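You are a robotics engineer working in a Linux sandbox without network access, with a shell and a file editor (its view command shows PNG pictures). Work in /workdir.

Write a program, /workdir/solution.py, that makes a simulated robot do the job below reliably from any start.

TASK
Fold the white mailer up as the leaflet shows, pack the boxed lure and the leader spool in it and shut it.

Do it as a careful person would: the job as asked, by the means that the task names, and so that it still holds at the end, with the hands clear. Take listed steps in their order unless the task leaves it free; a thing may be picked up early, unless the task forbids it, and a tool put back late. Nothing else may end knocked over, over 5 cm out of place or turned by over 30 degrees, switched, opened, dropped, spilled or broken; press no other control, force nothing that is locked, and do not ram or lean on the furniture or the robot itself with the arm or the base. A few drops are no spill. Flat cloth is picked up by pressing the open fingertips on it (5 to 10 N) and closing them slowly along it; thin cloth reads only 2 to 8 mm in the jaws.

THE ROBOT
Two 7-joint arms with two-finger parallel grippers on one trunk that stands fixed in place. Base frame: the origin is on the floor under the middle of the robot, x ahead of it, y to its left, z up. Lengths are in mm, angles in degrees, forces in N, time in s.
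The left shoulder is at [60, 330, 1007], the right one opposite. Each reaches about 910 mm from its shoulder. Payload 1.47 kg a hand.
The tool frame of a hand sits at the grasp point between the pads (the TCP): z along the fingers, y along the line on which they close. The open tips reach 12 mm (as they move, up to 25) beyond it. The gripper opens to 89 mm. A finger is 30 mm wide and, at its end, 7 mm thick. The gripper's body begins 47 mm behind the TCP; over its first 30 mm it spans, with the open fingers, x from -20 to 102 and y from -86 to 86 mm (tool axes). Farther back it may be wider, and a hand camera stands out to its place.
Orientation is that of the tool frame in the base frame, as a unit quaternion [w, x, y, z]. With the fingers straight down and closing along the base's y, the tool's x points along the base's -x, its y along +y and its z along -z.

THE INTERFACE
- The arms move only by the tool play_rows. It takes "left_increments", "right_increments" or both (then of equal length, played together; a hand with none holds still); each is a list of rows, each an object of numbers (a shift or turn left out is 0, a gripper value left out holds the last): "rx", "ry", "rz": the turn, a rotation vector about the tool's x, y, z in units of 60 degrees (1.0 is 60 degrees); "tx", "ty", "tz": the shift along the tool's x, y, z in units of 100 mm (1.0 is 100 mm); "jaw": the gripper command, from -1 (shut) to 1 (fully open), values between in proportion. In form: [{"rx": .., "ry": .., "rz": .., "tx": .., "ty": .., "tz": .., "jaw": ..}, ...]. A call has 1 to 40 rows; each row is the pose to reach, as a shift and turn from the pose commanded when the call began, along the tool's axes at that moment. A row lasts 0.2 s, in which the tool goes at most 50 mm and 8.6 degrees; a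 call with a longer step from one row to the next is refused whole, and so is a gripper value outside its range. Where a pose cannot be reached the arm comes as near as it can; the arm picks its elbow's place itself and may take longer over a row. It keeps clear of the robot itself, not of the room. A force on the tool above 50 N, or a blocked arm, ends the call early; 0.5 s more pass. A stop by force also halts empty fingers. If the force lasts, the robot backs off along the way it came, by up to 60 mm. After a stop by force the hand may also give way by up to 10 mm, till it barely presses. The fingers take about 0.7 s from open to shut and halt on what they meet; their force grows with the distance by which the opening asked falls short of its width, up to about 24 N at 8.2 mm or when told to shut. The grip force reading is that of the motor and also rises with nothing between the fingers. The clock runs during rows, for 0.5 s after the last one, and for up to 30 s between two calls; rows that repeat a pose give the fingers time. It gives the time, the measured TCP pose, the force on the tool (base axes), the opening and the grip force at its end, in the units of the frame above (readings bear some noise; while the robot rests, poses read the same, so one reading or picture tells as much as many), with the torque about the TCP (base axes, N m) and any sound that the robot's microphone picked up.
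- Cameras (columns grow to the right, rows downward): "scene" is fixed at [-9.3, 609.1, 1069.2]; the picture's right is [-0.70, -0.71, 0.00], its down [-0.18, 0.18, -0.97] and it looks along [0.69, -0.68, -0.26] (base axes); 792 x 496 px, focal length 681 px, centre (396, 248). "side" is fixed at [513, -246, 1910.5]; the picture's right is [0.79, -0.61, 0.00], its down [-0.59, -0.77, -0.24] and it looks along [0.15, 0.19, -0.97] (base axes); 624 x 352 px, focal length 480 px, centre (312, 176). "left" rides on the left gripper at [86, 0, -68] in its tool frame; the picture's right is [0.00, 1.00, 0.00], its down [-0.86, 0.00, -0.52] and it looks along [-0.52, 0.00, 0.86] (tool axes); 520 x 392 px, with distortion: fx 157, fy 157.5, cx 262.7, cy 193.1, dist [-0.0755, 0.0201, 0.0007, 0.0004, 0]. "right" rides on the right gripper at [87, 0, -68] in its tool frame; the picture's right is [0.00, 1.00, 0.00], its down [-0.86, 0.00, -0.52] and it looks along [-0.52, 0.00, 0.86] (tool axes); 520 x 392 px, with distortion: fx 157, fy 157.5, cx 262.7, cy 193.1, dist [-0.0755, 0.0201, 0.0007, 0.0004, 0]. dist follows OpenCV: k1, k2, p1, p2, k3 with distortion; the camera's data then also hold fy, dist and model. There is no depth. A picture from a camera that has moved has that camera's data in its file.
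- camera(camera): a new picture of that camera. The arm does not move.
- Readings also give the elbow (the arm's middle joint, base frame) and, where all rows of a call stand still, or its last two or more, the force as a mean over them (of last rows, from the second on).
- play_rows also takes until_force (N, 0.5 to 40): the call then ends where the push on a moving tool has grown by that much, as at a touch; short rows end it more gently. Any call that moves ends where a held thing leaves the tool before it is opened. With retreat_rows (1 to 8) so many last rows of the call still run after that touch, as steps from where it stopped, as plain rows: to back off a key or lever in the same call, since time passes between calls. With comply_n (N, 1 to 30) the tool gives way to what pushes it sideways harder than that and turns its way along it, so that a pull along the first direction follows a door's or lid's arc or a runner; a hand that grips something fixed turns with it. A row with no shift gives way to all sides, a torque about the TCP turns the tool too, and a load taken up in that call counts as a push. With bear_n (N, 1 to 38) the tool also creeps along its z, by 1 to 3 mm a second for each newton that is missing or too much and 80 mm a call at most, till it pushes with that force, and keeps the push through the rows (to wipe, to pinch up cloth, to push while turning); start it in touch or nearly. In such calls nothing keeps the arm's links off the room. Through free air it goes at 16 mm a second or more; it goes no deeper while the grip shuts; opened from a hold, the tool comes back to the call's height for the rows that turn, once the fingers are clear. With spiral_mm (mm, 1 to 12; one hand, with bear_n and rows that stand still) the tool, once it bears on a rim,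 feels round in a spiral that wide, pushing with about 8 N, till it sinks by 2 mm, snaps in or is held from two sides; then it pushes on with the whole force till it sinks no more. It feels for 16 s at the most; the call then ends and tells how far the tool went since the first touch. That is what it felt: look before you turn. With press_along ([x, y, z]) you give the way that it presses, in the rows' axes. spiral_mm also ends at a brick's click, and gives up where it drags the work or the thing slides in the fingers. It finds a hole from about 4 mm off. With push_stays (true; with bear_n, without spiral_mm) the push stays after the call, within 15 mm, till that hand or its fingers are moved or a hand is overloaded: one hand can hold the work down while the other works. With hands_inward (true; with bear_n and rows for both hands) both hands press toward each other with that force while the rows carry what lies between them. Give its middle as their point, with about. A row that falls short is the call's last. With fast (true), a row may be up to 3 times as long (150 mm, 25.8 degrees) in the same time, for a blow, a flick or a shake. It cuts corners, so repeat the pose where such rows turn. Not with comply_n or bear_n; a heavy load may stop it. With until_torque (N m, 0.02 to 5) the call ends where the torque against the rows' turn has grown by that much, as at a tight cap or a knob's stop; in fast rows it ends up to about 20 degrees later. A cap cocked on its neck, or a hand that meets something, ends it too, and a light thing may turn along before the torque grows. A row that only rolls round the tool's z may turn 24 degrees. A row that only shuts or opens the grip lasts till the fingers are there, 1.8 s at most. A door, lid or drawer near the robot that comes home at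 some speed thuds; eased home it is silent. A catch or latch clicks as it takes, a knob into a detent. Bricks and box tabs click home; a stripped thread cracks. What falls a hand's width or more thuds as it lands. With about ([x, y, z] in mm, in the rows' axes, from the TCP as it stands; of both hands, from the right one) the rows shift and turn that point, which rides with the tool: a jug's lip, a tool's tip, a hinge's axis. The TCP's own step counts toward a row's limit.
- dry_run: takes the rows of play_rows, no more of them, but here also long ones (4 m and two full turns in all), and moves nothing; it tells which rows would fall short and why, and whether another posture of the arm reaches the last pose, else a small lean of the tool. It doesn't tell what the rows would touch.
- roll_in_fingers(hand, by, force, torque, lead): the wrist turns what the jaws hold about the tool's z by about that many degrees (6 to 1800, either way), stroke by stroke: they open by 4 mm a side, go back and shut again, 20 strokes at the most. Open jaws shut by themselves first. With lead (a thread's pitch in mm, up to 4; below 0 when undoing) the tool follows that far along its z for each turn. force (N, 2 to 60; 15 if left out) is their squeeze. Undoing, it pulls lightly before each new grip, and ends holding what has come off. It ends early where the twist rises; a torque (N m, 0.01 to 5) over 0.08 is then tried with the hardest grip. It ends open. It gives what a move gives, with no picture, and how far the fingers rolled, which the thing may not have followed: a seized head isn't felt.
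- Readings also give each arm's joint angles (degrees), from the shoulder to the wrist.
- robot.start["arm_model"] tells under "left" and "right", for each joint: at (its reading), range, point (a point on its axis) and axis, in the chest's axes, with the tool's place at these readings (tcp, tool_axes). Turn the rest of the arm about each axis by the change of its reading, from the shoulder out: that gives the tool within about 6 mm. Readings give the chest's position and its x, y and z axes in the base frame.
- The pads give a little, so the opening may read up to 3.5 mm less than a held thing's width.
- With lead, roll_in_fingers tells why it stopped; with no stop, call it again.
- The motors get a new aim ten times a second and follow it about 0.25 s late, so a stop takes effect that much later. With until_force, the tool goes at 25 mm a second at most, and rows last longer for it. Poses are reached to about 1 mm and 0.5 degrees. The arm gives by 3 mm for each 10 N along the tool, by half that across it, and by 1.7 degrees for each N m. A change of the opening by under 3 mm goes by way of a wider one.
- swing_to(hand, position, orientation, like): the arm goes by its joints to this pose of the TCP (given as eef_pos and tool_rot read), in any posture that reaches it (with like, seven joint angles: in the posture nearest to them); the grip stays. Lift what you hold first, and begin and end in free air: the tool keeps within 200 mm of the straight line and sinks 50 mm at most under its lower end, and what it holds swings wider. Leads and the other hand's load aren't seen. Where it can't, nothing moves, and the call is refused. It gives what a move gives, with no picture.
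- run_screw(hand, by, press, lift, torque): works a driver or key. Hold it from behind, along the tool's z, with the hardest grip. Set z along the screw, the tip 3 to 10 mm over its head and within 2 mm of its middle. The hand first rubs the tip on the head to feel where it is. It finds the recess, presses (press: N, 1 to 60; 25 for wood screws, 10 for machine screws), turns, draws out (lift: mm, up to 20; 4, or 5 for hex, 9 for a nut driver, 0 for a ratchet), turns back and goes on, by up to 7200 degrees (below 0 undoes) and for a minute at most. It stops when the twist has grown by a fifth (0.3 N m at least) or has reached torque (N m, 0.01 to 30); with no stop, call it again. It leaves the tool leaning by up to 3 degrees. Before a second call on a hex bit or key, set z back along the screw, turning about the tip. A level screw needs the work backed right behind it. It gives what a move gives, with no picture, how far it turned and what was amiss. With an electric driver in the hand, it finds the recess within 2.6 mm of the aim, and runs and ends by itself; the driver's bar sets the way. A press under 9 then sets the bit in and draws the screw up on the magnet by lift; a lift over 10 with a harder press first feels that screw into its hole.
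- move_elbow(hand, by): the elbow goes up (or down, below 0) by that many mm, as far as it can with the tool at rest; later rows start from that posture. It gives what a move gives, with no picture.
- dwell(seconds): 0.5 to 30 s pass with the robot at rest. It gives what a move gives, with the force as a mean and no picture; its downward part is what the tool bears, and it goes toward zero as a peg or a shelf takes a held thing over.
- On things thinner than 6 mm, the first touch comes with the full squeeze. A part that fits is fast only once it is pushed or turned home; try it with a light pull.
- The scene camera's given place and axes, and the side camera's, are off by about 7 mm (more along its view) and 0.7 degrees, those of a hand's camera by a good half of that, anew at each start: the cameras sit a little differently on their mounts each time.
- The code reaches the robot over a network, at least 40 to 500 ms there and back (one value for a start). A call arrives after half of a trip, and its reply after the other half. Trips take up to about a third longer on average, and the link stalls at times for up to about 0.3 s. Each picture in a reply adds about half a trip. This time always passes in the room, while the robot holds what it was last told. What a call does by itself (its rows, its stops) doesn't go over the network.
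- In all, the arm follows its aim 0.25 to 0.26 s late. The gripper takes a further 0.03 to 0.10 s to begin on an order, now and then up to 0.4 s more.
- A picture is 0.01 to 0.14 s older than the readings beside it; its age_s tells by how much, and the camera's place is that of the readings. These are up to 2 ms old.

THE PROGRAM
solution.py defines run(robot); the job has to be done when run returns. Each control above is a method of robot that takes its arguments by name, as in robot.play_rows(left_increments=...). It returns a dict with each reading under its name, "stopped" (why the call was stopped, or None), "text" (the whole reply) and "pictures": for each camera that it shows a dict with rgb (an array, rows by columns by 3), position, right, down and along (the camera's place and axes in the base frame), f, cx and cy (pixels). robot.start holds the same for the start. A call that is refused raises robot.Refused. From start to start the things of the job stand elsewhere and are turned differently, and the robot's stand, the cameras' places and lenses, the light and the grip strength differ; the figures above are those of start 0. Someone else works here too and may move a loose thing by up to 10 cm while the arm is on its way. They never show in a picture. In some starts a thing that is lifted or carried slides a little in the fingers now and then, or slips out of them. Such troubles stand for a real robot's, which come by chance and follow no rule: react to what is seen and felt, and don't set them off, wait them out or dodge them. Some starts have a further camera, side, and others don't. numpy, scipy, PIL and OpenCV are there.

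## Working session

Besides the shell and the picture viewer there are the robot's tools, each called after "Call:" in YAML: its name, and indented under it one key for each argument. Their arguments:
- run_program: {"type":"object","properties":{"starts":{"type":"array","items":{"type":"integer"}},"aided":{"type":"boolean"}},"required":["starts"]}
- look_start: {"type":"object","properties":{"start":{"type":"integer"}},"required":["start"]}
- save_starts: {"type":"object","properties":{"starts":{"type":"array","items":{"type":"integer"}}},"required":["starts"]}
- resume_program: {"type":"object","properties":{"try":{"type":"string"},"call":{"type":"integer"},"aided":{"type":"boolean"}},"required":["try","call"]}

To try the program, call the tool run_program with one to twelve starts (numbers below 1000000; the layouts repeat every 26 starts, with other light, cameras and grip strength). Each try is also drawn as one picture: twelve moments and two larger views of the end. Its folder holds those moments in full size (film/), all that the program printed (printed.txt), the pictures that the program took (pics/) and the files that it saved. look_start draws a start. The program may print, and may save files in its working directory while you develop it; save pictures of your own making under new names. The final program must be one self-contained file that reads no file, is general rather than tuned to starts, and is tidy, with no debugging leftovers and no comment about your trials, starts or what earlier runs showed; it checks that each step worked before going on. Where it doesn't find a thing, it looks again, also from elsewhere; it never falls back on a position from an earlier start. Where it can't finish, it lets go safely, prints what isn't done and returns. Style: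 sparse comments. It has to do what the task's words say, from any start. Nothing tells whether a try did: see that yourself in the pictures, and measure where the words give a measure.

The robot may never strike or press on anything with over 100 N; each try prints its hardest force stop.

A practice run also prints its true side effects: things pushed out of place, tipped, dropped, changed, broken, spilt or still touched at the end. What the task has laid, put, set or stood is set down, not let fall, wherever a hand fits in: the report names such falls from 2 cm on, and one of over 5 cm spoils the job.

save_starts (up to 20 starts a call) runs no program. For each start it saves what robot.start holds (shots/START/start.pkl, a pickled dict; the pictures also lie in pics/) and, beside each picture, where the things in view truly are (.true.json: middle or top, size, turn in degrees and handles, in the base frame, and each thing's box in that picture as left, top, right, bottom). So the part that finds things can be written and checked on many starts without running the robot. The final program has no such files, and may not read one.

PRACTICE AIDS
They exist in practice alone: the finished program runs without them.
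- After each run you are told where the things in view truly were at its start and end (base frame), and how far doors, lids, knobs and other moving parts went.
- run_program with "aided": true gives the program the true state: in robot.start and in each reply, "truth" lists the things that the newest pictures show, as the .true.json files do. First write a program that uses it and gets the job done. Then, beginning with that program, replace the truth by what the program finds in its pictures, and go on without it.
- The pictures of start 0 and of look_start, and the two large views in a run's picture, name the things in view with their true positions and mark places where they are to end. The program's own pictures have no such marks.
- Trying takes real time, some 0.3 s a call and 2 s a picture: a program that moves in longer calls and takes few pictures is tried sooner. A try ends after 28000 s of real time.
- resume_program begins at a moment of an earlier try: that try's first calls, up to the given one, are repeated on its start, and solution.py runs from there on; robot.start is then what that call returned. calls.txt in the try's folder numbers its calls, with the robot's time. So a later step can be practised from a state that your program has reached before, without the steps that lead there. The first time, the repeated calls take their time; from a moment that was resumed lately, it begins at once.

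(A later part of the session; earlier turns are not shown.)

Call:
run_program:
  starts: [75,65,43,45,26,27,30,32]
  aided: true

```text
start 75: the program ran to its end; ended at 680 s after 258 calls; force stops 0; side effects: none; picture: runs/052_start75/film.png
truly, at the start (base frame, mm): white mailer middle [572.0, 48.0, 741.0], turned -94.0 degrees; boxed lure middle [781.0, 262.0, 749.0], turned 99.0 degrees; white mailer inside top [576.0, 47.0, 743.0], turned -94.0 degrees; leader spool middle [652.0, -338.0, 748.0], turned 86.0 degrees; white mailer right front ear middle [475.0, -61.0, 741.0], turned to -0.0 degrees (shut 90.0, open 0.0); white mailer right wall top middle [559.0, -110.0, 741.0], turned to 0.0 degrees (shut 90.0, open 0.0); white mailer right inner wall middle [557.0, -143.0, 741.0], turned to 0.0 degrees (shut 90.0, open 0.0); white mailer right outer wall middle [562.0, -76.0, 741.0], turned to -0.0 degrees (shut 90.0, open 0.0); white mailer front wall middle [483.0, 55.0, 741.0], turned to 0.0 degrees (shut 90.0, open 0.0); white mailer right back ear middle [651.0, -75.0, 741.0], turned to 0.0 degrees (shut 90.0, open 0.0); white mailer left front ear middle [493.0, 170.0, 741.0], turned to -0.0 degrees (shut 90.0, open 0.0)
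truly, at the end (base frame, mm): white mailer middle [541.0, 6.0, 741.0], turned -90.0 degrees; boxed lure middle [566.0, 6.0, 752.0], turned 89.0 degrees; white mailer inside top [545.0, 6.0, 743.0], turned -90.0 degrees; leader spool middle [518.0, 5.0, 760.0], turned 123.0 degrees; white mailer left lid wing middle [538.0, 83.0, 818.0], turned to 101.7 degrees (shut 90.0, open 0.0); white mailer left wall top middle [541.0, 96.0, 803.0], turned to 82.7 degrees (shut 90.0, open 0.0); white mailer left outer wall middle [541.0, 99.0, 772.0], turned to 89.6 degrees (shut 90.0, open 0.0); white mailer left inner wall middle [541.0, 92.0, 773.0], turned to 96.6 degrees (shut 90.0, open 0.0); white mailer lid middle [551.0, 6.0, 835.0], turned to 53.9 degrees (shut 90.0, open 0.0); white mailer tuck flap middle [478.0, 6.0, 873.0], turned to 23.3 degrees (shut 90.0, open 0.0); white mailer back wall middle [599.0, 6.0, 772.0], turned to 91.3 degrees (shut 90.0, open 0.0); white mailer front wall middle [482.0, 6.0, 772.0], turned to 89.2 degrees (shut 90.0, open 0.0); white mailer right lid wing middle [538.0, -71.0, 818.0], turned to 102.9 degrees (shut 90.0, open 0.0); white mailer right wall top middle [541.0, -84.0, 803.0], turned to 81.0 degrees (shut 90.0, open 0.0); white mailer right inner wall middle [541.0, -81.0, 774.0], turned to 98.2 degrees (shut 90.0, open 0.0); white mailer right outer wall middle [541.0, -88.0, 772.0], turned to 89.6 degrees (shut 90.0, open 0.0)
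truly, parts that move: white mailer right front ear turns from 90 (shut) to 0 (open) degrees: -0 at the start, -17.6 to 144.1 on the way, 89.5 at the end; white mailer right wall top turns from 90 (shut) to 0 (open) degrees: 0 at the start, -21.3 to 92.2 on the way, 81 at the end; white mailer right inner wall turns from 90 (shut) to 0 (open) degrees: 0 at the start, -5 to 108.4 on the way, 98.2 at the end; white mailer right outer wall turns from 90 (shut) to 0 (open) degrees: -0 at the start, -0.1 to 90.4 on the way, 89.6 at the end; white mailer front wall turns from 90 (shut) to 0 (open) degrees: 0 at the start, 0 to 143 on the way, 89.2 at the end; white mailer right back ear turns from 90 (shut) to 0 (open) degrees: 0 at the start, -75.9 to 141.9 on the way, 89.5 at the end; white mailer left front ear turns from 90 (shut) to 0 (open) degrees: -0 at the start, -17.6 to 144.8 on the way, 89.5 at the end; white mailer left inner wall turns from 90 (shut) to 0 (open) degrees: 0 at the start, -0.1 to 99 on the way, 96.6 at the end

start 65: the program ran to its end; ended at 214 s after 80 calls; force stops 0; side effects: mailer front is still touched; picture: runs/052_start65/film.png
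truly, at the start (base frame, mm): white mailer middle [567.0, 23.0, 741.0], turned -93.0 degrees; boxed lure middle [791.0, 298.0, 749.0], turned -120.0 degrees; white mailer inside top [571.0, 23.0, 743.0], turned -93.0 degrees; leader spool middle [745.0, -188.0, 748.0], turned -41.0 degrees
truly, at the end (base frame, mm): white mailer middle [591.0, 12.0, 741.0], turned -91.0 degrees; boxed lure middle [791.0, 298.0, 749.0], turned -120.0 degrees; white mailer inside top [595.0, 12.0, 743.0], turned -91.0 degrees; leader spool middle [745.0, -188.0, 748.0], turned -41.0 degrees; white mailer left front ear middle [533.0, 129.0, 771.0], turned to -0.7 degrees (shut 90.0, open 0.0); white mailer front wall middle [532.0, 13.0, 772.0], turned to 89.4 degrees (shut 90.0, open 0.0); white mailer left outer wall middle [592.0, 136.0, 742.0], turned to 0.1 degrees (shut 90.0, open 0.0); white mailer right inner wall middle [590.0, -156.0, 786.0], turned to 43.0 degrees (shut 90.0, open 0.0); white mailer left wall top middle [593.0, 170.0, 742.0], turned to 0.0 degrees (shut 90.0, open 0.0); white mailer right lid wing middle [657.0, -93.0, 861.0], turned to 0.1 degrees (shut 90.0, open 0.0); white mailer back wall middle [653.0, 12.0, 772.0], turned to 85.6 degrees (shut 90.0, open 0.0); white mailer right wall top middle [590.0, -144.0, 756.0], turned to 17.2 degrees (shut 90.0, open 0.0); white mailer left lid wing middle [659.0, 116.0, 861.0], turned to 1.3 degrees (shut 90.0, open 0.0); white mailer left back ear middle [670.0, 122.0, 769.0], turned to -39.0 degrees (shut 90.0, open 0.0); white mailer left inner wall middle [593.0, 203.0, 742.0], turned to -0.0 degrees (shut 90.0, open 0.0); white mailer right front ear middle [557.0, -82.0, 771.0], turned to 80.7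 degrees (shut 90.0, open 0.0)
truly, parts that move: white mailer left front ear turns from 90 (shut) to 0 (open) degrees: -0 at the start, -13.4 to -0 on the way, -0.7 at the end; white mailer left inner wall turns from 90 (shut) to 0 (open) degrees: 0 at the start, -0.1 to 0 on the way, -0 at the end; white mailer left wall top turns from 90 (shut) to 0 (open) degrees: 0 at the start, 0 to 0.1 on the way, 0 at the end; white mailer left outer wall turns from 90 (shut) to 0 (open) degrees: -0 at the start, -0 to 0.7 on the way, 0.1 at the end; white mailer front wall turns from 90 (shut) to 0 (open) degrees: 0 at the start, 0 to 141.4 on the way, 89.4 at the end; white mailer left back ear turns from 90 (shut) to 0 (open) degrees: 0 at the start, -74.5 to 0.2 on the way, -39 at the end; white mailer back wall turns from 90 (shut) to 0 (open) degrees: -0 at the start, -0 to 161.3 on the way, 85.6 at the end; white mailer left lid wing turns from 90 (shut) to 0 (open) degrees: 0 at the start, -0.7 to 7.4 on the way, 1.3 at the end

start 43: the program ran to its end; ended at 552 s after 228 calls; force stops 0; side effects: mailer left side is still touched; mailer left roll is still touched; picture: runs/052_start43/film.png
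truly, at the start (base frame, mm): white mailer middle [583.0, -17.0, 741.0], turned -93.0 degrees; boxed lure middle [781.0, 210.0, 749.0], turned -99.0 degrees; white mailer inside top [587.0, -17.0, 743.0], turned -93.0 degrees; leader spool middle [683.0, -345.0, 748.0], turned 49.0 degrees; white mailer left front ear middle [502.0, 104.0, 741.0], turned to -0.0 degrees (shut 90.0, open 0.0); white mailer left inner wall middle [594.0, 174.0, 741.0], turned to 0.0 degrees (shut 90.0, open 0.0); white mailer left wall top middle [593.0, 140.0, 741.0], turned to 0.0 degrees (shut 90.0, open 0.0); white mailer left outer wall middle [591.0, 107.0, 741.0], turned to -0.0 degrees (shut 90.0, open 0.0); white mailer front wall middle [494.0, -12.0, 741.0], turned to 0.0 degrees (shut 90.0, open 0.0); white mailer left back ear middle [678.0, 94.0, 741.0], turned to 0.0 degrees (shut 90.0, open 0.0)
truly, at the end (base frame, mm): white mailer middle [517.0, -5.0, 741.0], turned -108.0 degrees; boxed lure middle [542.0, -13.0, 752.0], turned -107.0 degrees; white mailer inside top [521.0, -6.0, 743.0], turned -108.0 degrees; leader spool middle [498.0, 4.0, 760.0], turned 64.0 degrees; white mailer left wall top middle [545.0, 81.0, 803.0], turned to 80.2 degrees (shut 90.0, open 0.0); white mailer left outer wall middle [546.0, 84.0, 772.0], turned to 89.6 degrees (shut 90.0, open 0.0); white mailer left inner wall middle [543.0, 78.0, 774.0], turned to 99.0 degrees (shut 90.0, open 0.0); white mailer left front ear middle [513.0, 91.0, 771.0], turned to 89.5 degrees (shut 90.0, open 0.0); white mailer left lid wing middle [572.0, 59.0, 860.0], turned to 102.8 degrees (shut 90.0, open 0.0); white mailer right lid wing middle [529.0, -115.0, 860.0], turned to 26.8 degrees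 (shut 90.0, open 0.0); white mailer front wall middle [461.0, 13.0, 772.0], turned to 89.1 degrees (shut 90.0, open 0.0); white mailer back wall middle [573.0, -22.0, 772.0], turned to 91.3 degrees (shut 90.0, open 0.0); white mailer lid middle [569.0, -21.0, 860.0], turned to 1.6 degrees (shut 90.0, open 0.0); white mailer tuck flap middle [553.0, -16.0, 940.0], turned to 30.6 degrees (shut 90.0, open 0.0); white mailer right wall top middle [490.0, -91.0, 803.0], turned to 81.9 degrees (shut 90.0, open 0.0); white mailer right outer wall middle [489.0, -94.0, 772.0], turned to 89.6 degrees (shut 90.0, open 0.0)
truly, parts that move: white mailer left front ear turns from 90 (shut) to 0 (open) degrees: -0 at the start, -16.9 to 142.1 on the way, 89.5 at the end; white mailer left inner wall turns from 90 (shut) to 0 (open) degrees: 0 at the start, -0.3 to 108.8 on the way, 99 at the end; white mailer left wall top turns from 90 (shut) to 0 (open) degrees: 0 at the start, 0 to 91.7 on the way, 80.2 at the end; white mailer left outer wall turns from 90 (shut) to 0 (open) degrees: -0 at the start, -0 to 90.4 on the way, 89.6 at the end; white mailer front wall turns from 90 (shut) to 0 (open) degrees: 0 at the start, 0 to 142.8 on the way, 89.1 at the end; white mailer left back ear turns from 90 (shut) to 0 (open) degrees: 0 at the start, -75.6 to 141.5 on the way, 89.5 at the end; white mailer back wall turns from 90 (shut) to 0 (open) degrees: -0 at the start, -0 to 161.6 on the way, 91.3 at the end; white mailer left lid wing turns from 90 (shut) to 0 (open) degrees: 0 at the start, 0 to 172 on the way, 102.8 at the end

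start 45: the program ran to its end; ended at 260 s after 94 calls; force stops 0; side effects: mailer front is still touched; picture: runs/052_start45/film.png
truly, at the start (base frame, mm): white mailer middle [569.0, 102.0, 741.0], turned -112.0 degrees; boxed lure middle [834.0, 271.0, 749.0], turned -78.0 degrees; white mailer inside top [573.0, 100.0, 743.0], turned -112.0 degrees; leader spool middle [747.0, -217.0, 748.0], turned 36.0 degrees; white mailer left front ear middle [531.0, 242.0, 741.0], turned to -0.0 degrees (shut 90.0, open 0.0); white mailer front wall middle [487.0, 135.0, 741.0], turned to 0.0 degrees (shut 90.0, open 0.0); white mailer right front ear middle [444.0, 27.0, 741.0], turned to -0.0 degrees (shut 90.0, open 0.0); white mailer left outer wall middle [616.0, 216.0, 741.0], turned to -0.0 degrees (shut 90.0, open 0.0); white mailer left wall top middle [629.0, 248.0, 741.0], turned to 0.0 degrees (shut 90.0, open 0.0); white mailer left inner wall middle [641.0, 279.0, 741.0], turned to 0.0 degrees (shut 90.0, open 0.0); white mailer right outer wall middle [523.0, -13.0, 741.0], turned to -0.0 degrees (shut 90.0, open 0.0)
truly, at the end (base frame, mm): white mailer middle [587.0, 19.0, 744.0], turned -91.0 degrees; boxed lure middle [834.0, 271.0, 749.0], turned -78.0 degrees; white mailer inside top [591.0, 19.0, 745.0], turned -91.0 degrees; leader spool middle [747.0, -217.0, 748.0], turned 36.0 degrees; white mailer left front ear middle [528.0, 136.0, 775.0], turned to -3.0 degrees (shut 90.0, open 0.0); white mailer front wall middle [527.0, 19.0, 776.0], turned to 88.2 degrees (shut 90.0, open 0.0); white mailer right inner wall middle [587.0, -101.0, 824.0], turned to 1.9 degrees (shut 90.0, open 0.0); white mailer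 right lid wing middle [654.0, -87.0, 860.0], turned to 0.0 degrees (shut 90.0, open 0.0); white mailer left outer wall middle [588.0, 143.0, 745.0], turned to 0.5 degrees (shut 90.0, open 0.0); white mailer left wall top middle [589.0, 177.0, 745.0], turned to 1.2 degrees (shut 90.0, open 0.0); white mailer right wall top middle [586.0, -113.0, 793.0], turned to 59.4 degrees (shut 90.0, open 0.0); white mailer tuck flap middle [663.0, 17.0, 944.0], turned to -0.7 degrees (shut 90.0, open 0.0); white mailer lid middle [656.0, 17.0, 860.0], turned to 0.3 degrees (shut 90.0, open 0.0); white mailer back wall middle [648.0, 18.0, 773.0], turned to 86.6 degrees (shut 90.0, open 0.0); white mailer right front ear middle [552.0, -73.0, 774.0], turned to 85.2 degrees (shut 90.0, open 0.0); white mailer right back ear middle [621.0, -74.0, 773.0], turned to 83.8 degrees (shut 90.0, open 0.0)
truly, parts that move: white mailer left front ear turns from 90 (shut) to 0 (open) degrees: -0 at the start, -16.4 to 0.1 on the way, -3 at the end; white mailer front wall turns from 90 (shut) to 0 (open) degrees: 0 at the start, -0.1 to 142.6 on the way, 88.2 at the end; white mailer right front ear turns from 90 (shut) to 0 (open) degrees: -0 at the start, -16.4 to 146.4 on the way, 85.2 at the end; white mailer left outer wall turns from 90 (shut) to 0 (open) degrees: -0 at the start, -0 to 2.5 on the way, 0.5 at the end; white mailer left wall top turns from 90 (shut) to 0 (open) degrees: 0 at the start, 0 to 2.9 on the way, 1.2 at the end; white mailer left inner wall turns from 90 (shut) to 0 (open) degrees: 0 at the start, 0 to 0.2 on the way, 0.2 at the end; white mailer right outer wall turns from 90 (shut) to 0 (open) degrees: -0 at the start, -0.2 to 91.1 on the way, 60.3 at the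 end; white mailer left back ear turns from 90 (shut) to 0 (open) degrees: 0 at the start, -76.5 to 0.1 on the way, -40.7 at the end

start 26: the program ran to its end; ended at 546 s after 240 calls; force stops 0; side effects: mailer left roll is still touched; picture: runs/052_start26/film.png
truly, at the start (base frame, mm): white mailer middle [568.0, 0.0, 741.0], turned -65.0 degrees; boxed lure middle [649.0, 284.0, 749.0], turned 15.0 degrees; white mailer inside top [572.0, 2.0, 743.0], turned -65.0 degrees; leader spool middle [753.0, -236.0, 748.0], turned 122.0 degrees; white mailer left inner wall middle [488.0, 174.0, 741.0], turned to 0.0 degrees (shut 90.0, open 0.0); white mailer left wall top middle [502.0, 143.0, 741.0], turned to 0.0 degrees (shut 90.0, open 0.0); white mailer left front ear middle [439.0, 69.0, 741.0], turned to -0.0 degrees (shut 90.0, open 0.0); white mailer left outer wall middle [516.0, 113.0, 741.0], turned to -0.0 degrees (shut 90.0, open 0.0); white mailer left back ear middle [599.0, 142.0, 741.0], turned to 0.0 degrees (shut 90.0, open 0.0); white mailer front wall middle [487.0, -37.0, 741.0], turned to 0.0 degrees (shut 90.0, open 0.0); white mailer back wall middle [649.0, 38.0, 741.0], turned to -0.0 degrees (shut 90.0, open 0.0); white mailer left lid wing middle [686.0, 170.0, 741.0], turned to 0.0 degrees (shut 90.0, open 0.0); white mailer lid middle [729.0, 74.0, 741.0], turned to -0.0 degrees (shut 90.0, open 0.0); white mailer right front ear middle [536.0, -142.0, 741.0], turned to -0.0 degrees (shut 90.0, open 0.0); white mailer right outer wall middle [620.0, -113.0, 741.0], turned to -0.0 degrees (shut 90.0, open 0.0)
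truly, at the end (base frame, mm): white mailer middle [511.0, 0.0, 741.0], turned -111.0 degrees; boxed lure middle [532.0, -9.0, 752.0], turned 71.0 degrees; leader spool middle [486.0, 9.0, 760.0], turned 138.0 degrees; white mailer left wall top middle [543.0, 84.0, 803.0], turned to 81.0 degrees (shut 90.0, open 0.0); white mailer left outer wall middle [544.0, 87.0, 772.0], turned to 89.6 degrees (shut 90.0, open 0.0); white mailer left lid wing middle [569.0, 60.0, 860.0], turned to 101.7 degrees (shut 90.0, open 0.0); white mailer right lid wing middle [525.0, -118.0, 861.0], turned to 1.5 degrees (shut 90.0, open 0.0); white mailer front wall middle [456.0, 20.0, 772.0], turned to 89.6 degrees (shut 90.0, open 0.0); white mailer back wall middle [566.0, -21.0, 772.0], turned to 91.1 degrees (shut 90.0, open 0.0); white mailer lid middle [563.0, -20.0, 860.0], turned to 1.6 degrees (shut 90.0, open 0.0); white mailer tuck flap middle [546.0, -14.0, 940.0], turned to 30.0 degrees (shut 90.0, open 0.0); white mailer right wall top middle [479.0, -85.0, 803.0], turned to 80.8 degrees (shut 90.0, open 0.0); white mailer right outer wall middle [478.0, -88.0, 772.0], turned to 89.6 degrees (shut 90.0, open 0.0); white mailer right inner wall middle [480.0, -81.0, 774.0], turned to 98.4 degrees (shut 90.0, open 0.0)
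truly, parts that move: white mailer left inner wall turns from 90 (shut) to 0 (open) degrees: 0 at the start, -4.9 to 106.4 on the way, 98.3 at the end; white mailer left wall top turns from 90 (shut) to 0 (open) degrees: 0 at the start, -20 to 92.4 on the way, 81 at the end; white mailer left front ear turns from 90 (shut) to 0 (open) degrees: -0 at the start, -13.4 to 144.3 on the way, 89.5 at the end; white mailer left outer wall turns from 90 (shut) to 0 (open) degrees: -0 at the start, -0.1 to 90.4 on the way, 89.6 at the end; white mailer left back ear turns from 90 (shut) to 0 (open) degrees: 0 at the start, -76.7 to 145.6 on the way, 89.5 at the end; white mailer front wall turns from 90 (shut) to 0 (open) degrees: 0 at the start, 0 to 141.4 on the way, 89.6 at the end; white mailer back wall turns from 90 (shut) to 0 (open) degrees: -0 at the start, -0 to 162 on the way, 91.1 at the end; white mailer left lid wing turns from 90 (shut) to 0 (open) degrees: 0 at the start, -0.9 to 172 on the way, 101.7 at the end

start 27: the program ran to its end; ended at 542 s after 224 calls; force stops 0; side effects: mailer left side is still touched; picture: runs/052_start27/film.png
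truly, at the start (base frame, mm): white mailer middle [579.0, -60.0, 741.0], turned -63.0 degrees; boxed lure middle [621.0, 325.0, 749.0], turned -151.0 degrees; white mailer inside top [583.0, -58.0, 743.0], turned -63.0 degrees; leader spool middle [573.0, -347.0, 748.0], turned -125.0 degrees; white mailer left inner wall middle [492.0, 111.0, 741.0], turned to 0.0 degrees (shut 90.0, open 0.0); white mailer left wall top middle [508.0, 81.0, 741.0], turned to 0.0 degrees (shut 90.0, open 0.0); white mailer left outer wall middle [523.0, 51.0, 741.0], turned to -0.0 degrees (shut 90.0, open 0.0); white mailer right front ear middle [554.0, -203.0, 741.0], turned to -0.0 degrees (shut 90.0, open 0.0); white mailer left front ear middle [448.0, 4.0, 741.0], turned to -0.0 degrees (shut 90.0, open 0.0); white mailer right inner wall middle [667.0, -230.0, 741.0], turned to 0.0 degrees (shut 90.0, open 0.0); white mailer right wall top middle [651.0, -200.0, 741.0], turned to 0.0 degrees (shut 90.0, open 0.0); white mailer left back ear middle [605.0, 84.0, 741.0], turned to 0.0 degrees (shut 90.0, open 0.0); white mailer right outer wall middle [636.0, -170.0, 741.0], turned to -0.0 degrees (shut 90.0, open 0.0); white mailer front wall middle [500.0, -100.0, 741.0], turned to 0.0 degrees (shut 90.0, open 0.0); white mailer left lid wing middle [691.0, 115.0, 741.0], turned to 0.0 degrees (shut 90.0, open 0.0); white mailer back wall middle [659.0, -19.0, 741.0], turned to -0.0 degrees (shut 90.0, open 0.0)
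truly, at the end (base frame, mm): white mailer middle [514.0, -5.0, 741.0], turned -106.0 degrees; boxed lure middle [537.0, -10.0, 752.0], turned -107.0 degrees; white mailer inside top [518.0, -7.0, 743.0], turned -106.0 degrees; leader spool middle [576.0, -186.0, 748.0], turned -116.0 degrees; white mailer left wall top middle [540.0, 81.0, 803.0], turned to 80.2 degrees (shut 90.0, open 0.0); white mailer left outer wall middle [541.0, 84.0, 772.0], turned to 89.6 degrees (shut 90.0, open 0.0); white mailer left inner wall middle [539.0, 78.0, 774.0], turned to 99.0 degrees (shut 90.0, open 0.0); white mailer left lid wing middle [568.0, 59.0, 860.0], turned to 102.8 degrees (shut 90.0, open 0.0); white mailer right lid wing middle [528.0, -115.0, 860.0], turned to 29.7 degrees (shut 90.0, open 0.0); white mailer front wall middle [458.0, 11.0, 772.0], turned to 89.6 degrees (shut 90.0, open 0.0); white mailer back wall middle [570.0, -22.0, 772.0], turned to 91.3 degrees (shut 90.0, open 0.0); white mailer lid middle [567.0, -21.0, 860.0], turned to 1.6 degrees (shut 90.0, open 0.0); white mailer tuck flap middle [550.0, -16.0, 940.0], turned to 30.6 degrees (shut 90.0, open 0.0); white mailer right wall top middle [489.0, -92.0, 803.0], turned to 80.5 degrees (shut 90.0, open 0.0); white mailer right outer wall middle [488.0, -95.0, 772.0], turned to 89.6 degrees (shut 90.0, open 0.0); white mailer right inner wall middle [490.0, -88.0, 774.0], turned to 98.7 degrees (shut 90.0, open 0.0)
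truly, parts that move: white mailer left inner wall turns from 90 (shut) to 0 (open) degrees: 0 at the start, 0 to 108.8 on the way, 99 at the end; white mailer left wall top turns from 90 (shut) to 0 (open) degrees: 0 at the start, 0 to 92 on the way, 80.2 at the end; white mailer left outer wall turns from 90 (shut) to 0 (open) degrees: -0 at the start, -0 to 90.4 on the way, 89.6 at the end; white mailer right front ear turns from 90 (shut) to 0 (open) degrees: -0 at the start, -14.3 to 150.2 on the way, 89.5 at the end; white mailer left front ear turns from 90 (shut) to 0 (open) degrees: -0 at the start, -14.3 to 147.8 on the way, 89.5 at the end; white mailer right inner wall turns from 90 (shut) to 0 (open) degrees: 0 at the start, -5.7 to 108.4 on the way, 98.7 at the end; white mailer right wall top turns from 90 (shut) to 0 (open) degrees: 0 at the start, -23.3 to 93.4 on the way, 80.5 at the end; white mailer left back ear turns from 90 (shut) to 0 (open) degrees: 0 at the start, -75.6 to 143.4 on the way, 89.5 at the end

start 30: the program ran to its end; ended at 548 s after 236 calls; force stops 0; side effects: mailer left roll is still touched; picture: runs/052_start30/film.png
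truly, at the start (base frame, mm): white mailer middle [571.0, 122.0, 741.0], turned -96.0 degrees; boxed lure middle [792.0, 488.0, 749.0], turned -178.0 degrees; white mailer inside top [575.0, 122.0, 743.0], turned -96.0 degrees; leader spool middle [681.0, -189.0, 748.0], turned -34.0 degrees
truly, at the end (base frame, mm): white mailer middle [515.0, 0.0, 741.0], turned -110.0 degrees; boxed lure middle [599.0, 445.0, 749.0], turned -163.0 degrees; white mailer inside top [518.0, -1.0, 743.0], turned -110.0 degrees; leader spool middle [496.0, 7.0, 751.0], turned -1.0 degrees; white mailer left wall top middle [545.0, 85.0, 803.0], turned to 80.6 degrees (shut 90.0, open 0.0); white mailer left outer wall middle [546.0, 88.0, 772.0], turned to 89.6 degrees (shut 90.0, open 0.0); white mailer left inner wall middle [544.0, 81.0, 774.0], turned to 98.6 degrees (shut 90.0, open 0.0); white mailer left lid wing middle [572.0, 62.0, 860.0], turned to 101.9 degrees (shut 90.0, open 0.0); white mailer right lid wing middle [530.0, -117.0, 861.0], turned to 1.5 degrees (shut 90.0, open 0.0); white mailer front wall middle [459.0, 20.0, 772.0], turned to 89.4 degrees (shut 90.0, open 0.0); white mailer back wall middle [569.0, -20.0, 772.0], turned to 91.3 degrees (shut 90.0, open 0.0); white mailer lid middle [566.0, -18.0, 860.0], turned to 1.6 degrees (shut 90.0, open 0.0); white mailer tuck flap middle [550.0, -12.0, 940.0], turned to 30.0 degrees (shut 90.0, open 0.0); white mailer right wall top middle [484.0, -85.0, 803.0], turned to 81.3 degrees (shut 90.0, open 0.0); white mailer right outer wall middle [483.0, -88.0, 772.0], turned to 89.6 degrees (shut 90.0, open 0.0); white mailer right inner wall middle [485.0, -81.0, 774.0], turned to 97.9 degrees (shut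 90.0, open 0.0)
truly, parts that move: white mailer left front ear turns from 90 (shut) to 0 (open) degrees: -0 at the start, -17.1 to 141.9 on the way, 89.5 at the end; white mailer front wall turns from 90 (shut) to 0 (open) degrees: 0 at the start, 0 to 142.8 on the way, 89.4 at the end; white mailer left outer wall turns from 90 (shut) to 0 (open) degrees: -0 at the start, -0 to 90.4 on the way, 89.6 at the end; white mailer left wall top turns from 90 (shut) to 0 (open) degrees: 0 at the start, 0 to 92.6 on the way, 80.6 at the end; white mailer left inner wall turns from 90 (shut) to 0 (open) degrees: 0 at the start, -0.6 to 102.8 on the way, 98.6 at the end; white mailer left back ear turns from 90 (shut) to 0 (open) degrees: 0 at the start, -74.5 to 143.9 on the way, 89.5 at the end; white mailer right front ear turns from 90 (shut) to 0 (open) degrees: -0 at the start, -17.1 to 147.4 on the way, 89.5 at the end; white mailer back wall turns from 90 (shut) to 0 (open) degrees: -0 at the start, -0 to 161.3 on the way, 91.3 at the end

start 32: the program ran to its end; ended at 600 s after 221 calls; force stops 0; side effects: mailer left roll is still touched; picture: runs/052_start32/film.png
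truly, at the start (base frame, mm): white mailer middle [580.0, 48.0, 741.0], turned -107.0 degrees; boxed lure middle [741.0, 325.0, 749.0], turned -150.0 degrees; white mailer inside top [583.0, 46.0, 743.0], turned -107.0 degrees; leader spool middle [647.0, -311.0, 748.0], turned 83.0 degrees; white mailer left front ear middle [530.0, 185.0, 741.0], turned to -0.0 degrees (shut 90.0, open 0.0); white mailer left wall top middle [627.0, 198.0, 741.0], turned to 0.0 degrees (shut 90.0, open 0.0); white mailer left inner wall middle [637.0, 230.0, 741.0], turned to 0.0 degrees (shut 90.0, open 0.0); white mailer left outer wall middle [617.0, 166.0, 741.0], turned to -0.0 degrees (shut 90.0, open 0.0); white mailer front wall middle [494.0, 74.0, 741.0], turned to 0.0 degrees (shut 90.0, open 0.0); white mailer right inner wall middle [522.0, -135.0, 741.0], turned to 0.0 degrees (shut 90.0, open 0.0); white mailer right wall top middle [532.0, -103.0, 741.0], turned to 0.0 degrees (shut 90.0, open 0.0); white mailer right front ear middle [461.0, -37.0, 741.0], turned to -0.0 degrees (shut 90.0, open 0.0); white mailer right outer wall middle [542.0, -71.0, 741.0], turned to -0.0 degrees (shut 90.0, open 0.0); white mailer left back ear middle [698.0, 132.0, 741.0], turned to 0.0 degrees (shut 90.0, open 0.0); white mailer right back ear middle [629.0, -90.0, 741.0], turned to 0.0 degrees (shut 90.0, open 0.0); white mailer back wall middle [665.0, 21.0, 741.0], turned to -0.0 degrees (shut 90.0, open 0.0)
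truly, at the end (base frame, mm): white mailer middle [511.0, -1.0, 741.0], turned -110.0 degrees; boxed lure middle [532.0, -7.0, 752.0], turned -112.0 degrees; white mailer inside top [515.0, -2.0, 743.0], turned -110.0 degrees; leader spool middle [486.0, 7.0, 760.0], turned 96.0 degrees; white mailer left wall top middle [543.0, 84.0, 803.0], turned to 80.6 degrees (shut 90.0, open 0.0); white mailer left outer wall middle [544.0, 87.0, 772.0], turned to 89.6 degrees (shut 90.0, open 0.0); white mailer left lid wing middle [569.0, 60.0, 860.0], turned to 101.9 degrees (shut 90.0, open 0.0); white mailer right lid wing middle [526.0, -118.0, 861.0], turned to 1.5 degrees (shut 90.0, open 0.0); white mailer front wall middle [456.0, 20.0, 772.0], turned to 89.5 degrees (shut 90.0, open 0.0); white mailer back wall middle [566.0, -21.0, 772.0], turned to 91.0 degrees (shut 90.0, open 0.0); white mailer lid middle [563.0, -20.0, 860.0], turned to 1.5 degrees (shut 90.0, open 0.0); white mailer tuck flap middle [547.0, -14.0, 940.0], turned to 30.0 degrees (shut 90.0, open 0.0); white mailer right wall top middle [480.0, -85.0, 803.0], turned to 80.5 degrees (shut 90.0, open 0.0); white mailer right outer wall middle [479.0, -88.0, 772.0], turned to 89.6 degrees (shut 90.0, open 0.0); white mailer right inner wall middle [481.0, -82.0, 774.0], turned to 98.7 degrees (shut 90.0, open 0.0)
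truly, parts that move: white mailer left front ear turns from 90 (shut) to 0 (open) degrees: -0 at the start, -15.4 to 144.2 on the way, 89.5 at the end; white mailer left wall top turns from 90 (shut) to 0 (open) degrees: 0 at the start, 0 to 95.2 on the way, 80.6 at the end; white mailer left inner wall turns from 90 (shut) to 0 (open) degrees: 0 at the start, -0.5 to 109 on the way, 98.6 at the end; white mailer left outer wall turns from 90 (shut) to 0 (open) degrees: -0 at the start, -0 to 90.4 on the way, 89.6 at the end; white mailer front wall turns from 90 (shut) to 0 (open) degrees: 0 at the start, 0 to 142.2 on the way, 89.5 at the end; white mailer right inner wall turns from 90 (shut) to 0 (open) degrees: 0 at the start, 0 to 109.1 on the way, 98.7 at the end; white mailer right wall top turns from 90 (shut) to 0 (open) degrees: 0 at the start, -0.7 to 98.3 on the way, 80.5 at the end; white mailer right front ear turns from 90 (shut) to 0 (open) degrees: -0 at the start, -15.4 to 145.7 on the way, 89.5 at the end
```

```bash
cd /workdir; f(){ sed -E 's/(lf|rf|lb|rb)e=[-0-9]+ ?//g; s/  +/ /g' | cut -c1-125; }; echo == 65; grep -B1 -A8 -m1 'side push' runs/052_start65/log.txt | f;  echo == 45; grep -B1 -A19 -m1 'side push' runs/052_start45/log.txt | f; for s in 75 43 26 27 30 32; do echo == $s; grep -E 'side (twist|walk|90)|roll 45|click' runs/052_start$s/log.txt | sed -E 's/[lr]F\[[^]]*\]//g; s/w[0-9]+ //g; s/M\[.*//; s/B=[0-9]+//' | f | tr '\n' ' '; echo; done
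```

```text
== 65
 err [-0.9 2. -0.5]
[71] side push: rF[ 0.2 -7.5 2.5] w47 M[590, 11, 742, -1, 0]
[72] side twist: rF[ 0.3 -3.9 1.9] w46 ro=7 ri=15 rt=24 M[590, 13, 741, 0, 0]
[73] side walk: rF[-1.1 -5.8 7.6] w47 ro=-0 rt=53
[74] side pinch: rF[-1.4 -3.9 17.4] w4 ri=82 rt=1 M[592, 15, 742, 0, 0]
[75] side lift: rF[ 0.5 -4.8 1.2] w6 lF[-1. 5.8 9.5] w3 B=86 ro=31 ri=46 rt=23 M[592, 13, 741, 0, 0]
[77] side rel: ro=12 ri=43 rt=17
FAILED right outer=11.9
== 45
 err [-0.7 2.1 1. ]
[71] side push: rF[ 0.2 -7.6 2.6] w47 M[590, 11, 741, 0, 0]
[72] side twist: rF[ 1.3 -3.9 1.1] w47 ro=12 rt=17 ri=15 M[590, 13, 742, 0, 0]
[73] side walk: rF[ 0.2 -1.9 0.7] w46 ro=9 rt=48 ri=12
[74] side pinch: rF[-0. 2.3 -0. ] w3 rt=58 M[590, 10, 741, 0, 0]
[75] side lift: rF[ 0.4 -1.9 0.1] w3 lF[ 0.5 -0.2 6.6] w3 lo=2 ro=56 B=84 rt=24 ri=-2 M[590, 9, 744, 0, 2]
[77] side rel: ro=25 rt=28 ri=2 M[589, 9, 742, -1, 0]
 err [-0.1 1.8 -0.2]
[80] side 90: rF[ 1.4 -2.1 6. ] w49 lF[0.2 5. 5.4] w3 ro=89 B=82 rt=-23 ri=-7 M[590, 13, 741, -1, 0]
[81] roll 45: rF[ 0.1 -8.2 -1. ] w49 lF[-0.2 7.7 5.5] w3 lt=3 rt=3 ri=-0 M[590, 21, 753, 0, 5]
[82] roll 70: rF[ 2. -14.9 2.3] w55 lF[-1.1 13.1 3.5] w3 ro=91 rt=9 M[592, 29, 751, 1, 4]
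[83] roll 82: rF[ 1.3 -1.9 2.8] w59 lF[-1.2 2.2 -0. ] w3 lt=1 rt=50 ri=9 M[586, 18, 748, -1, 3]
[84] roll 110: rF[ 1.5 -1.1 3.7] w54 lF[-1.6 1.3 0.2] w3 B=83 rt=77 ri=11
 [85] STOP stopped in row 10 (right hand): the held thing left the tool; the commanded pose is now the measured one
[86] roll 155: rF[-1. -1. 10.3] w36 lF[ 0.8 0.7 -0.1] w3 B=86 rt=99 ri=8 M[586, 19, 744, -1, 2]
[87] clamp: rF[-1.6 8. 17.8] w36 lF[ 1.3 -2.3 0.1] w4 tip[ -3.2 -86.1 18.9]
[88] clamp: rF[-7.6 1.3 30.7] w36 lF[ 3.5 -4.1 0.1] w3 tip[ -2.7 -87.4 19.3] ro=89
[89] clamp: rF[-14.1 -1.1 41. ] w37 lF[ 4.1 -3.9 0.2] w3 tip[ -1.9 -86.6 18.9] ri=13
 [90] STOP stopped in row 10 (right hand): the held thing left the tool; the commanded pose is now the measured one
[91] free: rF[0.6 0.2 1.4] w30 lF[-0.5 0.1 -0.3] w3 F=88 ro=79 rt=81 ri=4
[92] seat: rF[-4.8 -3.4 15.6] w0 lF[ 2.8 -0.3 -0.1] w3 tip[ -9. -98.1 61.6] ro=60 rt=102 ri=7 M[588, 20, 743, 0, 1]
== 75
[73] side twist: rt=18 ri=15 ro=10  [74] side walk: rt=53 ri=12 ro=6 [81] side 90: rt=-21 ri=-5 ro=89  [82] roll 45: rt=33 ri=8 ro=90  [91] heard: click, click [115] side twist: li=14 lt=15 lo=12  [116] side walk: li=12 lt=52 lo=6 [123] side 90: lo=88  [124] roll 45: li=4 lt=40  [129] heard: click, click 
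== 43
[67] side twist: ri=13 rt=14 ro=12  [68] side walk: rt=50 ro=5 [75] side 90: ri=-8 rt=-24 ro=88  [76] roll 45: lo=3 ri=1 rt=27 ro=90   [81] heard: click, click [109] side twist: li=15 lt=18 lo=10  [110] side walk: li=12 lt=53 lo=6 [117] side 90: li=1 lt=2 lo=86 ri=98  [118] roll 45: li=8 lt=33 lo=90  [125] heard: click, click 
== 26
[79] side twist: ro=9 ri=15 rt=20  [80] side walk: ro=6 ri=12 rt=54 [87] side 90: ro=90  [88] roll 45: ri=4 rt=42  [95] heard: click, click [120] side twist: li=15 lt=20 lo=10  [121] side walk: lt=53 lo=-0 [128] side 90: li=-5 lt=-20 lo=88  [129] roll 45: li=9 lt=32 lo=90  [136] heard: click, click 
== 27
[73] side twist: ri=14 rt=15 ro=12  [74] side walk: ri=12 rt=50 ro=7 [81] side 90: ri=-6 rt=-23 ro=89  [82] roll 45: ri=8 rt=33 ro=90  [89] heard: click, click [114] side twist: li=14 lt=16 lo=12 [115] side walk: li=12 lt=49 lo=8 [122] side 90: lo=88  [123] roll 45: lt=35 lo=90  [130] heard: click, click 
== 30
[73] side twist: ro=12 rt=15 ri=14  [74] side walk: ro=7 rt=50 ri=12 [81] side 90: ro=85  [82] roll 45: ro=90 rt=38 ri=6   [88] heard: click, click [113] side twist: lo=9 lt=21 li=15  [114] side walk: lo=7 lt=51 li=11 [121] side 90: lo=89 lt=26  [122] roll 45: lt=39 li=3  [130] heard: click, click 
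== 32
[73] side twist: ri=14 rt=15 ro=12  [74] side walk: rt=49 ro=7 [81] side 90: ro=89  [82] roll 45: ri=6 rt=39  [89] heard: click, click [114] side twist: lt=18 li=15 lo=10  [115] side walk: lt=52 li=13 lo=6 [122] side 90: lo=89  [123] roll 45: lt=40 li=5  [130] heard: click, click 
```

```bash
cd /workdir; f(){ sed -E 's/  +/ /g' | cut -c1-135; }; echo == 75; awk '/all rel/{n++} n>=2' runs/052_start75/log.txt | grep -v err | f; for s in 27 30; do echo == $s; awk '/all rel/{n++} n>=2' runs/052_start$s/log.txt | grep -v err | sed '/T pinch/q' | f; done; echo == 26; grep -A8 'steady' runs/052_start26/log.txt | f
```

```text
== 75
[135] all rel: M[590, 8, 741, -1, 0]
boxed lure [756. 352. 740.] 696.3476143421474
 [148] STOP stopped in row 4 (left hand): the force on the tool changed by as much as was asked; the commanded pose now li
[150] on thing: lF[0.6 0. 3.6] w0
[151] dragged: lF[1.4 0.2 5. ] w0
boxed lure [684. 350. 740.] 624.3204305482882
[161] picked: lF[-0.1 0.2 -0.1] w44
[165] lure in: lF[-0.1 -0.3 -0.3] w44
lure [-15. -0.3 0. ]
[170] gap: lF[-0.6 -0.1 2.4] w0 tip[-45.4 -0.2 15.7] M[588, 8, 741, -1, 0]
[171] pushed: lF[ 0. -0.2 0.2] w0 tip[-5. -0.1 13.3] M[600, 7, 741, 0, 0]
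lure [23. 0. 0.]
leader spool [ 652. -338. 740.] 592.0540515865084
[183] picked: rF[ 0.1 -0. -0.2] w54
[187] spool in: rF[-2.3 -0.4 7.4] w54
spool [-19. -1. 0.]
[201] pinch F: rF[-0.3 -0.2 9.2] w3 M[602, 8, 741, 0, 0]
[208] T pinch: lF[0.5 2.7 0.7] w3 rF[ 0. -2.2 11.4] w3 M[543, 11, 742, 0, 0]
[209] T bent: lF[-1.2 1.9 3.2] w3 rF[ 0.4 -2.1 10.7] w3 L=-3 T=62
[210] T rel: L=0
[212] W [ 42. 118.]: lF[ 1.4 0. -0.2] w60 rF[-1.6 -1.8 11. ] w3 B=91 lw=14 M[543, 11, 743, 0, 2]
[213] W [20. 95.]: lF[1. 2.5 0.3] w61 rF[-0.5 -1.5 11.3] w3 F=91 lw=60 L=4
[214] W [30. 66.]: lF[0.4 2.1 0.3] w56 rF[ 0.3 -1.2 11.4] w3 F=90 lw=115 L=2 M[544, 11, 742, -1, 0]
[215] W [62. 44.]: lF[-2.1 0.7 -0.1] w10 rF[ 0.5 -0.9 11.1] w3 lw=172 L=-4 T=30
[216] W flat: lF[-3.2 1.1 0.1] w8 rF[ 0.9 -0.8 10.7] w3 L=0
[217] W rel: B=88 lw=102 L=-1
[224] steady: lF[-2.4 0.1 12.4] w71 tip[ 0.6 87.2 66.2]
[227] W [ 42. 118.]: rF[ 1.5 -2.2 0.3] w60 lF[-2.8 1.5 11.6] w71 B=91 rw=11 L=6 M[540, 9, 743, -3, 1]
[228] W [20. 95.]: rF[ 0.7 -2.5 0.6] w61 lF[-2. 3. 11.6] w71 rw=53 L=3 M[542, 11, 744, -2, 2]
[229] W [30. 66.]: rF[-0.2 -2.4 0.3] w55 lF[-1.9 2.3 11.7] w71 rw=116 L=0
 [230] STOP stopped in row 9 (left hand): the held thing left the tool; the commanded pose is now the measured one
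[231] W [62. 44.]: rF[ 0.3 -0.4 0.1] w9 lF[1.8 0.8 9.1] w71 rw=172 M[549, 8, 742, 1, 0]
[232] W flat: rF[-0.1 -2.6 1.3] w9 lF[1.5 1.3 9.2] w71
[233] W rel: B=90 rw=103 L=-1
[237] tuck (22, 48): rF[ 0.1 -0.2 2.5] w89 lF[1.6 1.3 8.8] w71 B=91 L=22 T=41
[238] tuck (40, 70): rF[-0.6 -0.8 2. ] w88 lF[1.4 1.2 9.2] w71 L=46
[239] tuck (50, 95): rF[-3.1 0.1 2.9] w88 lF[1.6 1. 8.9] w71 L=62 T=39
[240] tuck (53, 112): rF[-1.9 0.1 2.5] w88 lF[2. 1.2 8.4] w71 L=68 T=31
 [241] STOP stopped in row 3 (left hand): the held thing left the tool; the commanded pose is now the measured one
[242] across: rF[ 0.5 -0.3 1.3] w62 lF[1.8 0.6 9.7] w71
[243] lid 62: rF[-1.4 -0.2 1. ] w63 lF[1.4 1.2 9.9] w71 L=77
[244] lid 70: rF[-0.7 -0.3 0.7] w63 lF[1.6 0.6 9.8] w71 L=85
[245] tuck rel: rF[-0.1 -0.2 0.7] w89 L=74
[246] lid 93: rF[ 4. -0.8 7.6] w89 lF[ 1.7 1. 10.1] w71 L=87 T=26
[248] lid pressed: rF[ 2.7 -0.4 9.7] w89 T=24 M[547, 7, 741, 1, 0]
[250] lid rel: L=54 M[541, 6, 741, 0, 0]
[254] end:
[256] end:
== 27
[133] all rel:
boxed lure [621. 325. 740.] 561.0222811974584
[147] picked: lF[-0.2 -0.1 -0.1] w44
[151] lure in: lF[ 0.3 -0. -0.2] w44
lure [-15. 0. 0.]
[156] gap: lF[-1. 0.8 2.3] w0 tip[-46.7 0.3 15.7]
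[157] pushed: lF[0.4 0.2 0. ] w0 tip[-5.7 0.7 13. ] M[601, 12, 741, 0, 0]
lure [23. 2. 0.]
leader spool [ 573. -347. 740.] 513.281599124691
[169] picked: rF[ 0.2 0.1 -0.2] w54
 [172] STOP stopped in row 15 (right hand): the held thing left the tool; the commanded pose is now the measured one
[174] spool in: rF[-0. 0. -0.1] w0
spool [ -25. -198. 0.]
[188] pinch F: rF[-1.2 -1. 10.9] w3
[196] T pinch: lF[-0.1 0.2 1.9] w3 rF[-0.3 -2.2 11.8] w3 M[541, 9, 741, 0, 0]
== 30
[133] all rel:
boxed lure [792. 488. 740.] 748.8577969147414
 [146] STOP stopped in row 4 (left hand): the force on the tool changed by as much as was asked; the commanded pose now li
[148] on thing: lF[-1.4 -0.9 3.7] w0
[149] dragged: lF[0.6 0.2 4.1] w0
boxed lure [672. 464. 740.] 626.4982043070834
 [159] STOP stopped in row 5 (left hand): the held thing left the tool; the commanded pose is now the measured one
[160] picked: lF[-1. 0.1 4.2] w23
 [161] STOP stopped in row 2 (left hand): the held thing left the tool; the commanded pose is now the measured one
[165] lure in: lF[ 0.2 -0.1 -0.1] w0
lure [ 11. 438. 0.]
[170] gap: lF[ 0.3 0.2 -0. ] w0 tip[-44.1 1.4 6.5] M[586, 7, 741, 0, 0]
[171] pushed: lF[-0.1 0. 0.2] w0 tip[7.6 1.8 6.4]
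lure [ 13. 438. 0.]
leader spool [ 678. -188. 740.] 634.1040924012398
[183] picked: rF[ 0. 0.2 -0.4] w54
[187] spool in: rF[ 0.2 0.1 -0.3] w54
spool [-19. 0. 0.]
[201] pinch F: rF[-1.4 -1.4 11.2] w3
[208] T pinch: lF[ 0.4 -0.2 0.2] w3 rF[ 1.1 -0.9 12.7] w3 L=2 M[545, 10, 742, 0, 0]
== 26
[228] steady: lF[-2.5 0.9 11.7] w72 tip[-1.5 87.5 65.5]
 err [-2.3 0. 0.2]
 [231] STOP stopped in row 17 (left hand): the held thing left the tool; the commanded pose is now the measured one
[232] W [ 42. 118.]: rF[ 0.9 -1. 0.2] w60 lF[-3.8 0.8 11.2] w73 B=88 L=4 rw=5 M[529, 3, 742, -9, 0]
[233] W [20. 95.]: rF[ 0.4 -0.7 0.4] w60 lF[-1.1 0.9 4.9] w72 L=6 M[517, 0, 741, -17, 0]
[234] W [30. 66.]: rF[ 0.5 -1.7 1.2] w54 lF[-0.8 1.3 4.5] w72 B=91 L=8
[235] W [62. 44.]: rF[-0.5 -0.1 -0. ] w9 lF[-0.4 1. 3.3] w72 L=2 rw=2 M[515, 1, 741, -19, 0]
[236] W flat: rF[-0. 0.1 0. ] w0 lF[-0.4 0.9 3.5] w72
[237] W rel: M[511, 0, 741, -21, 0]
```

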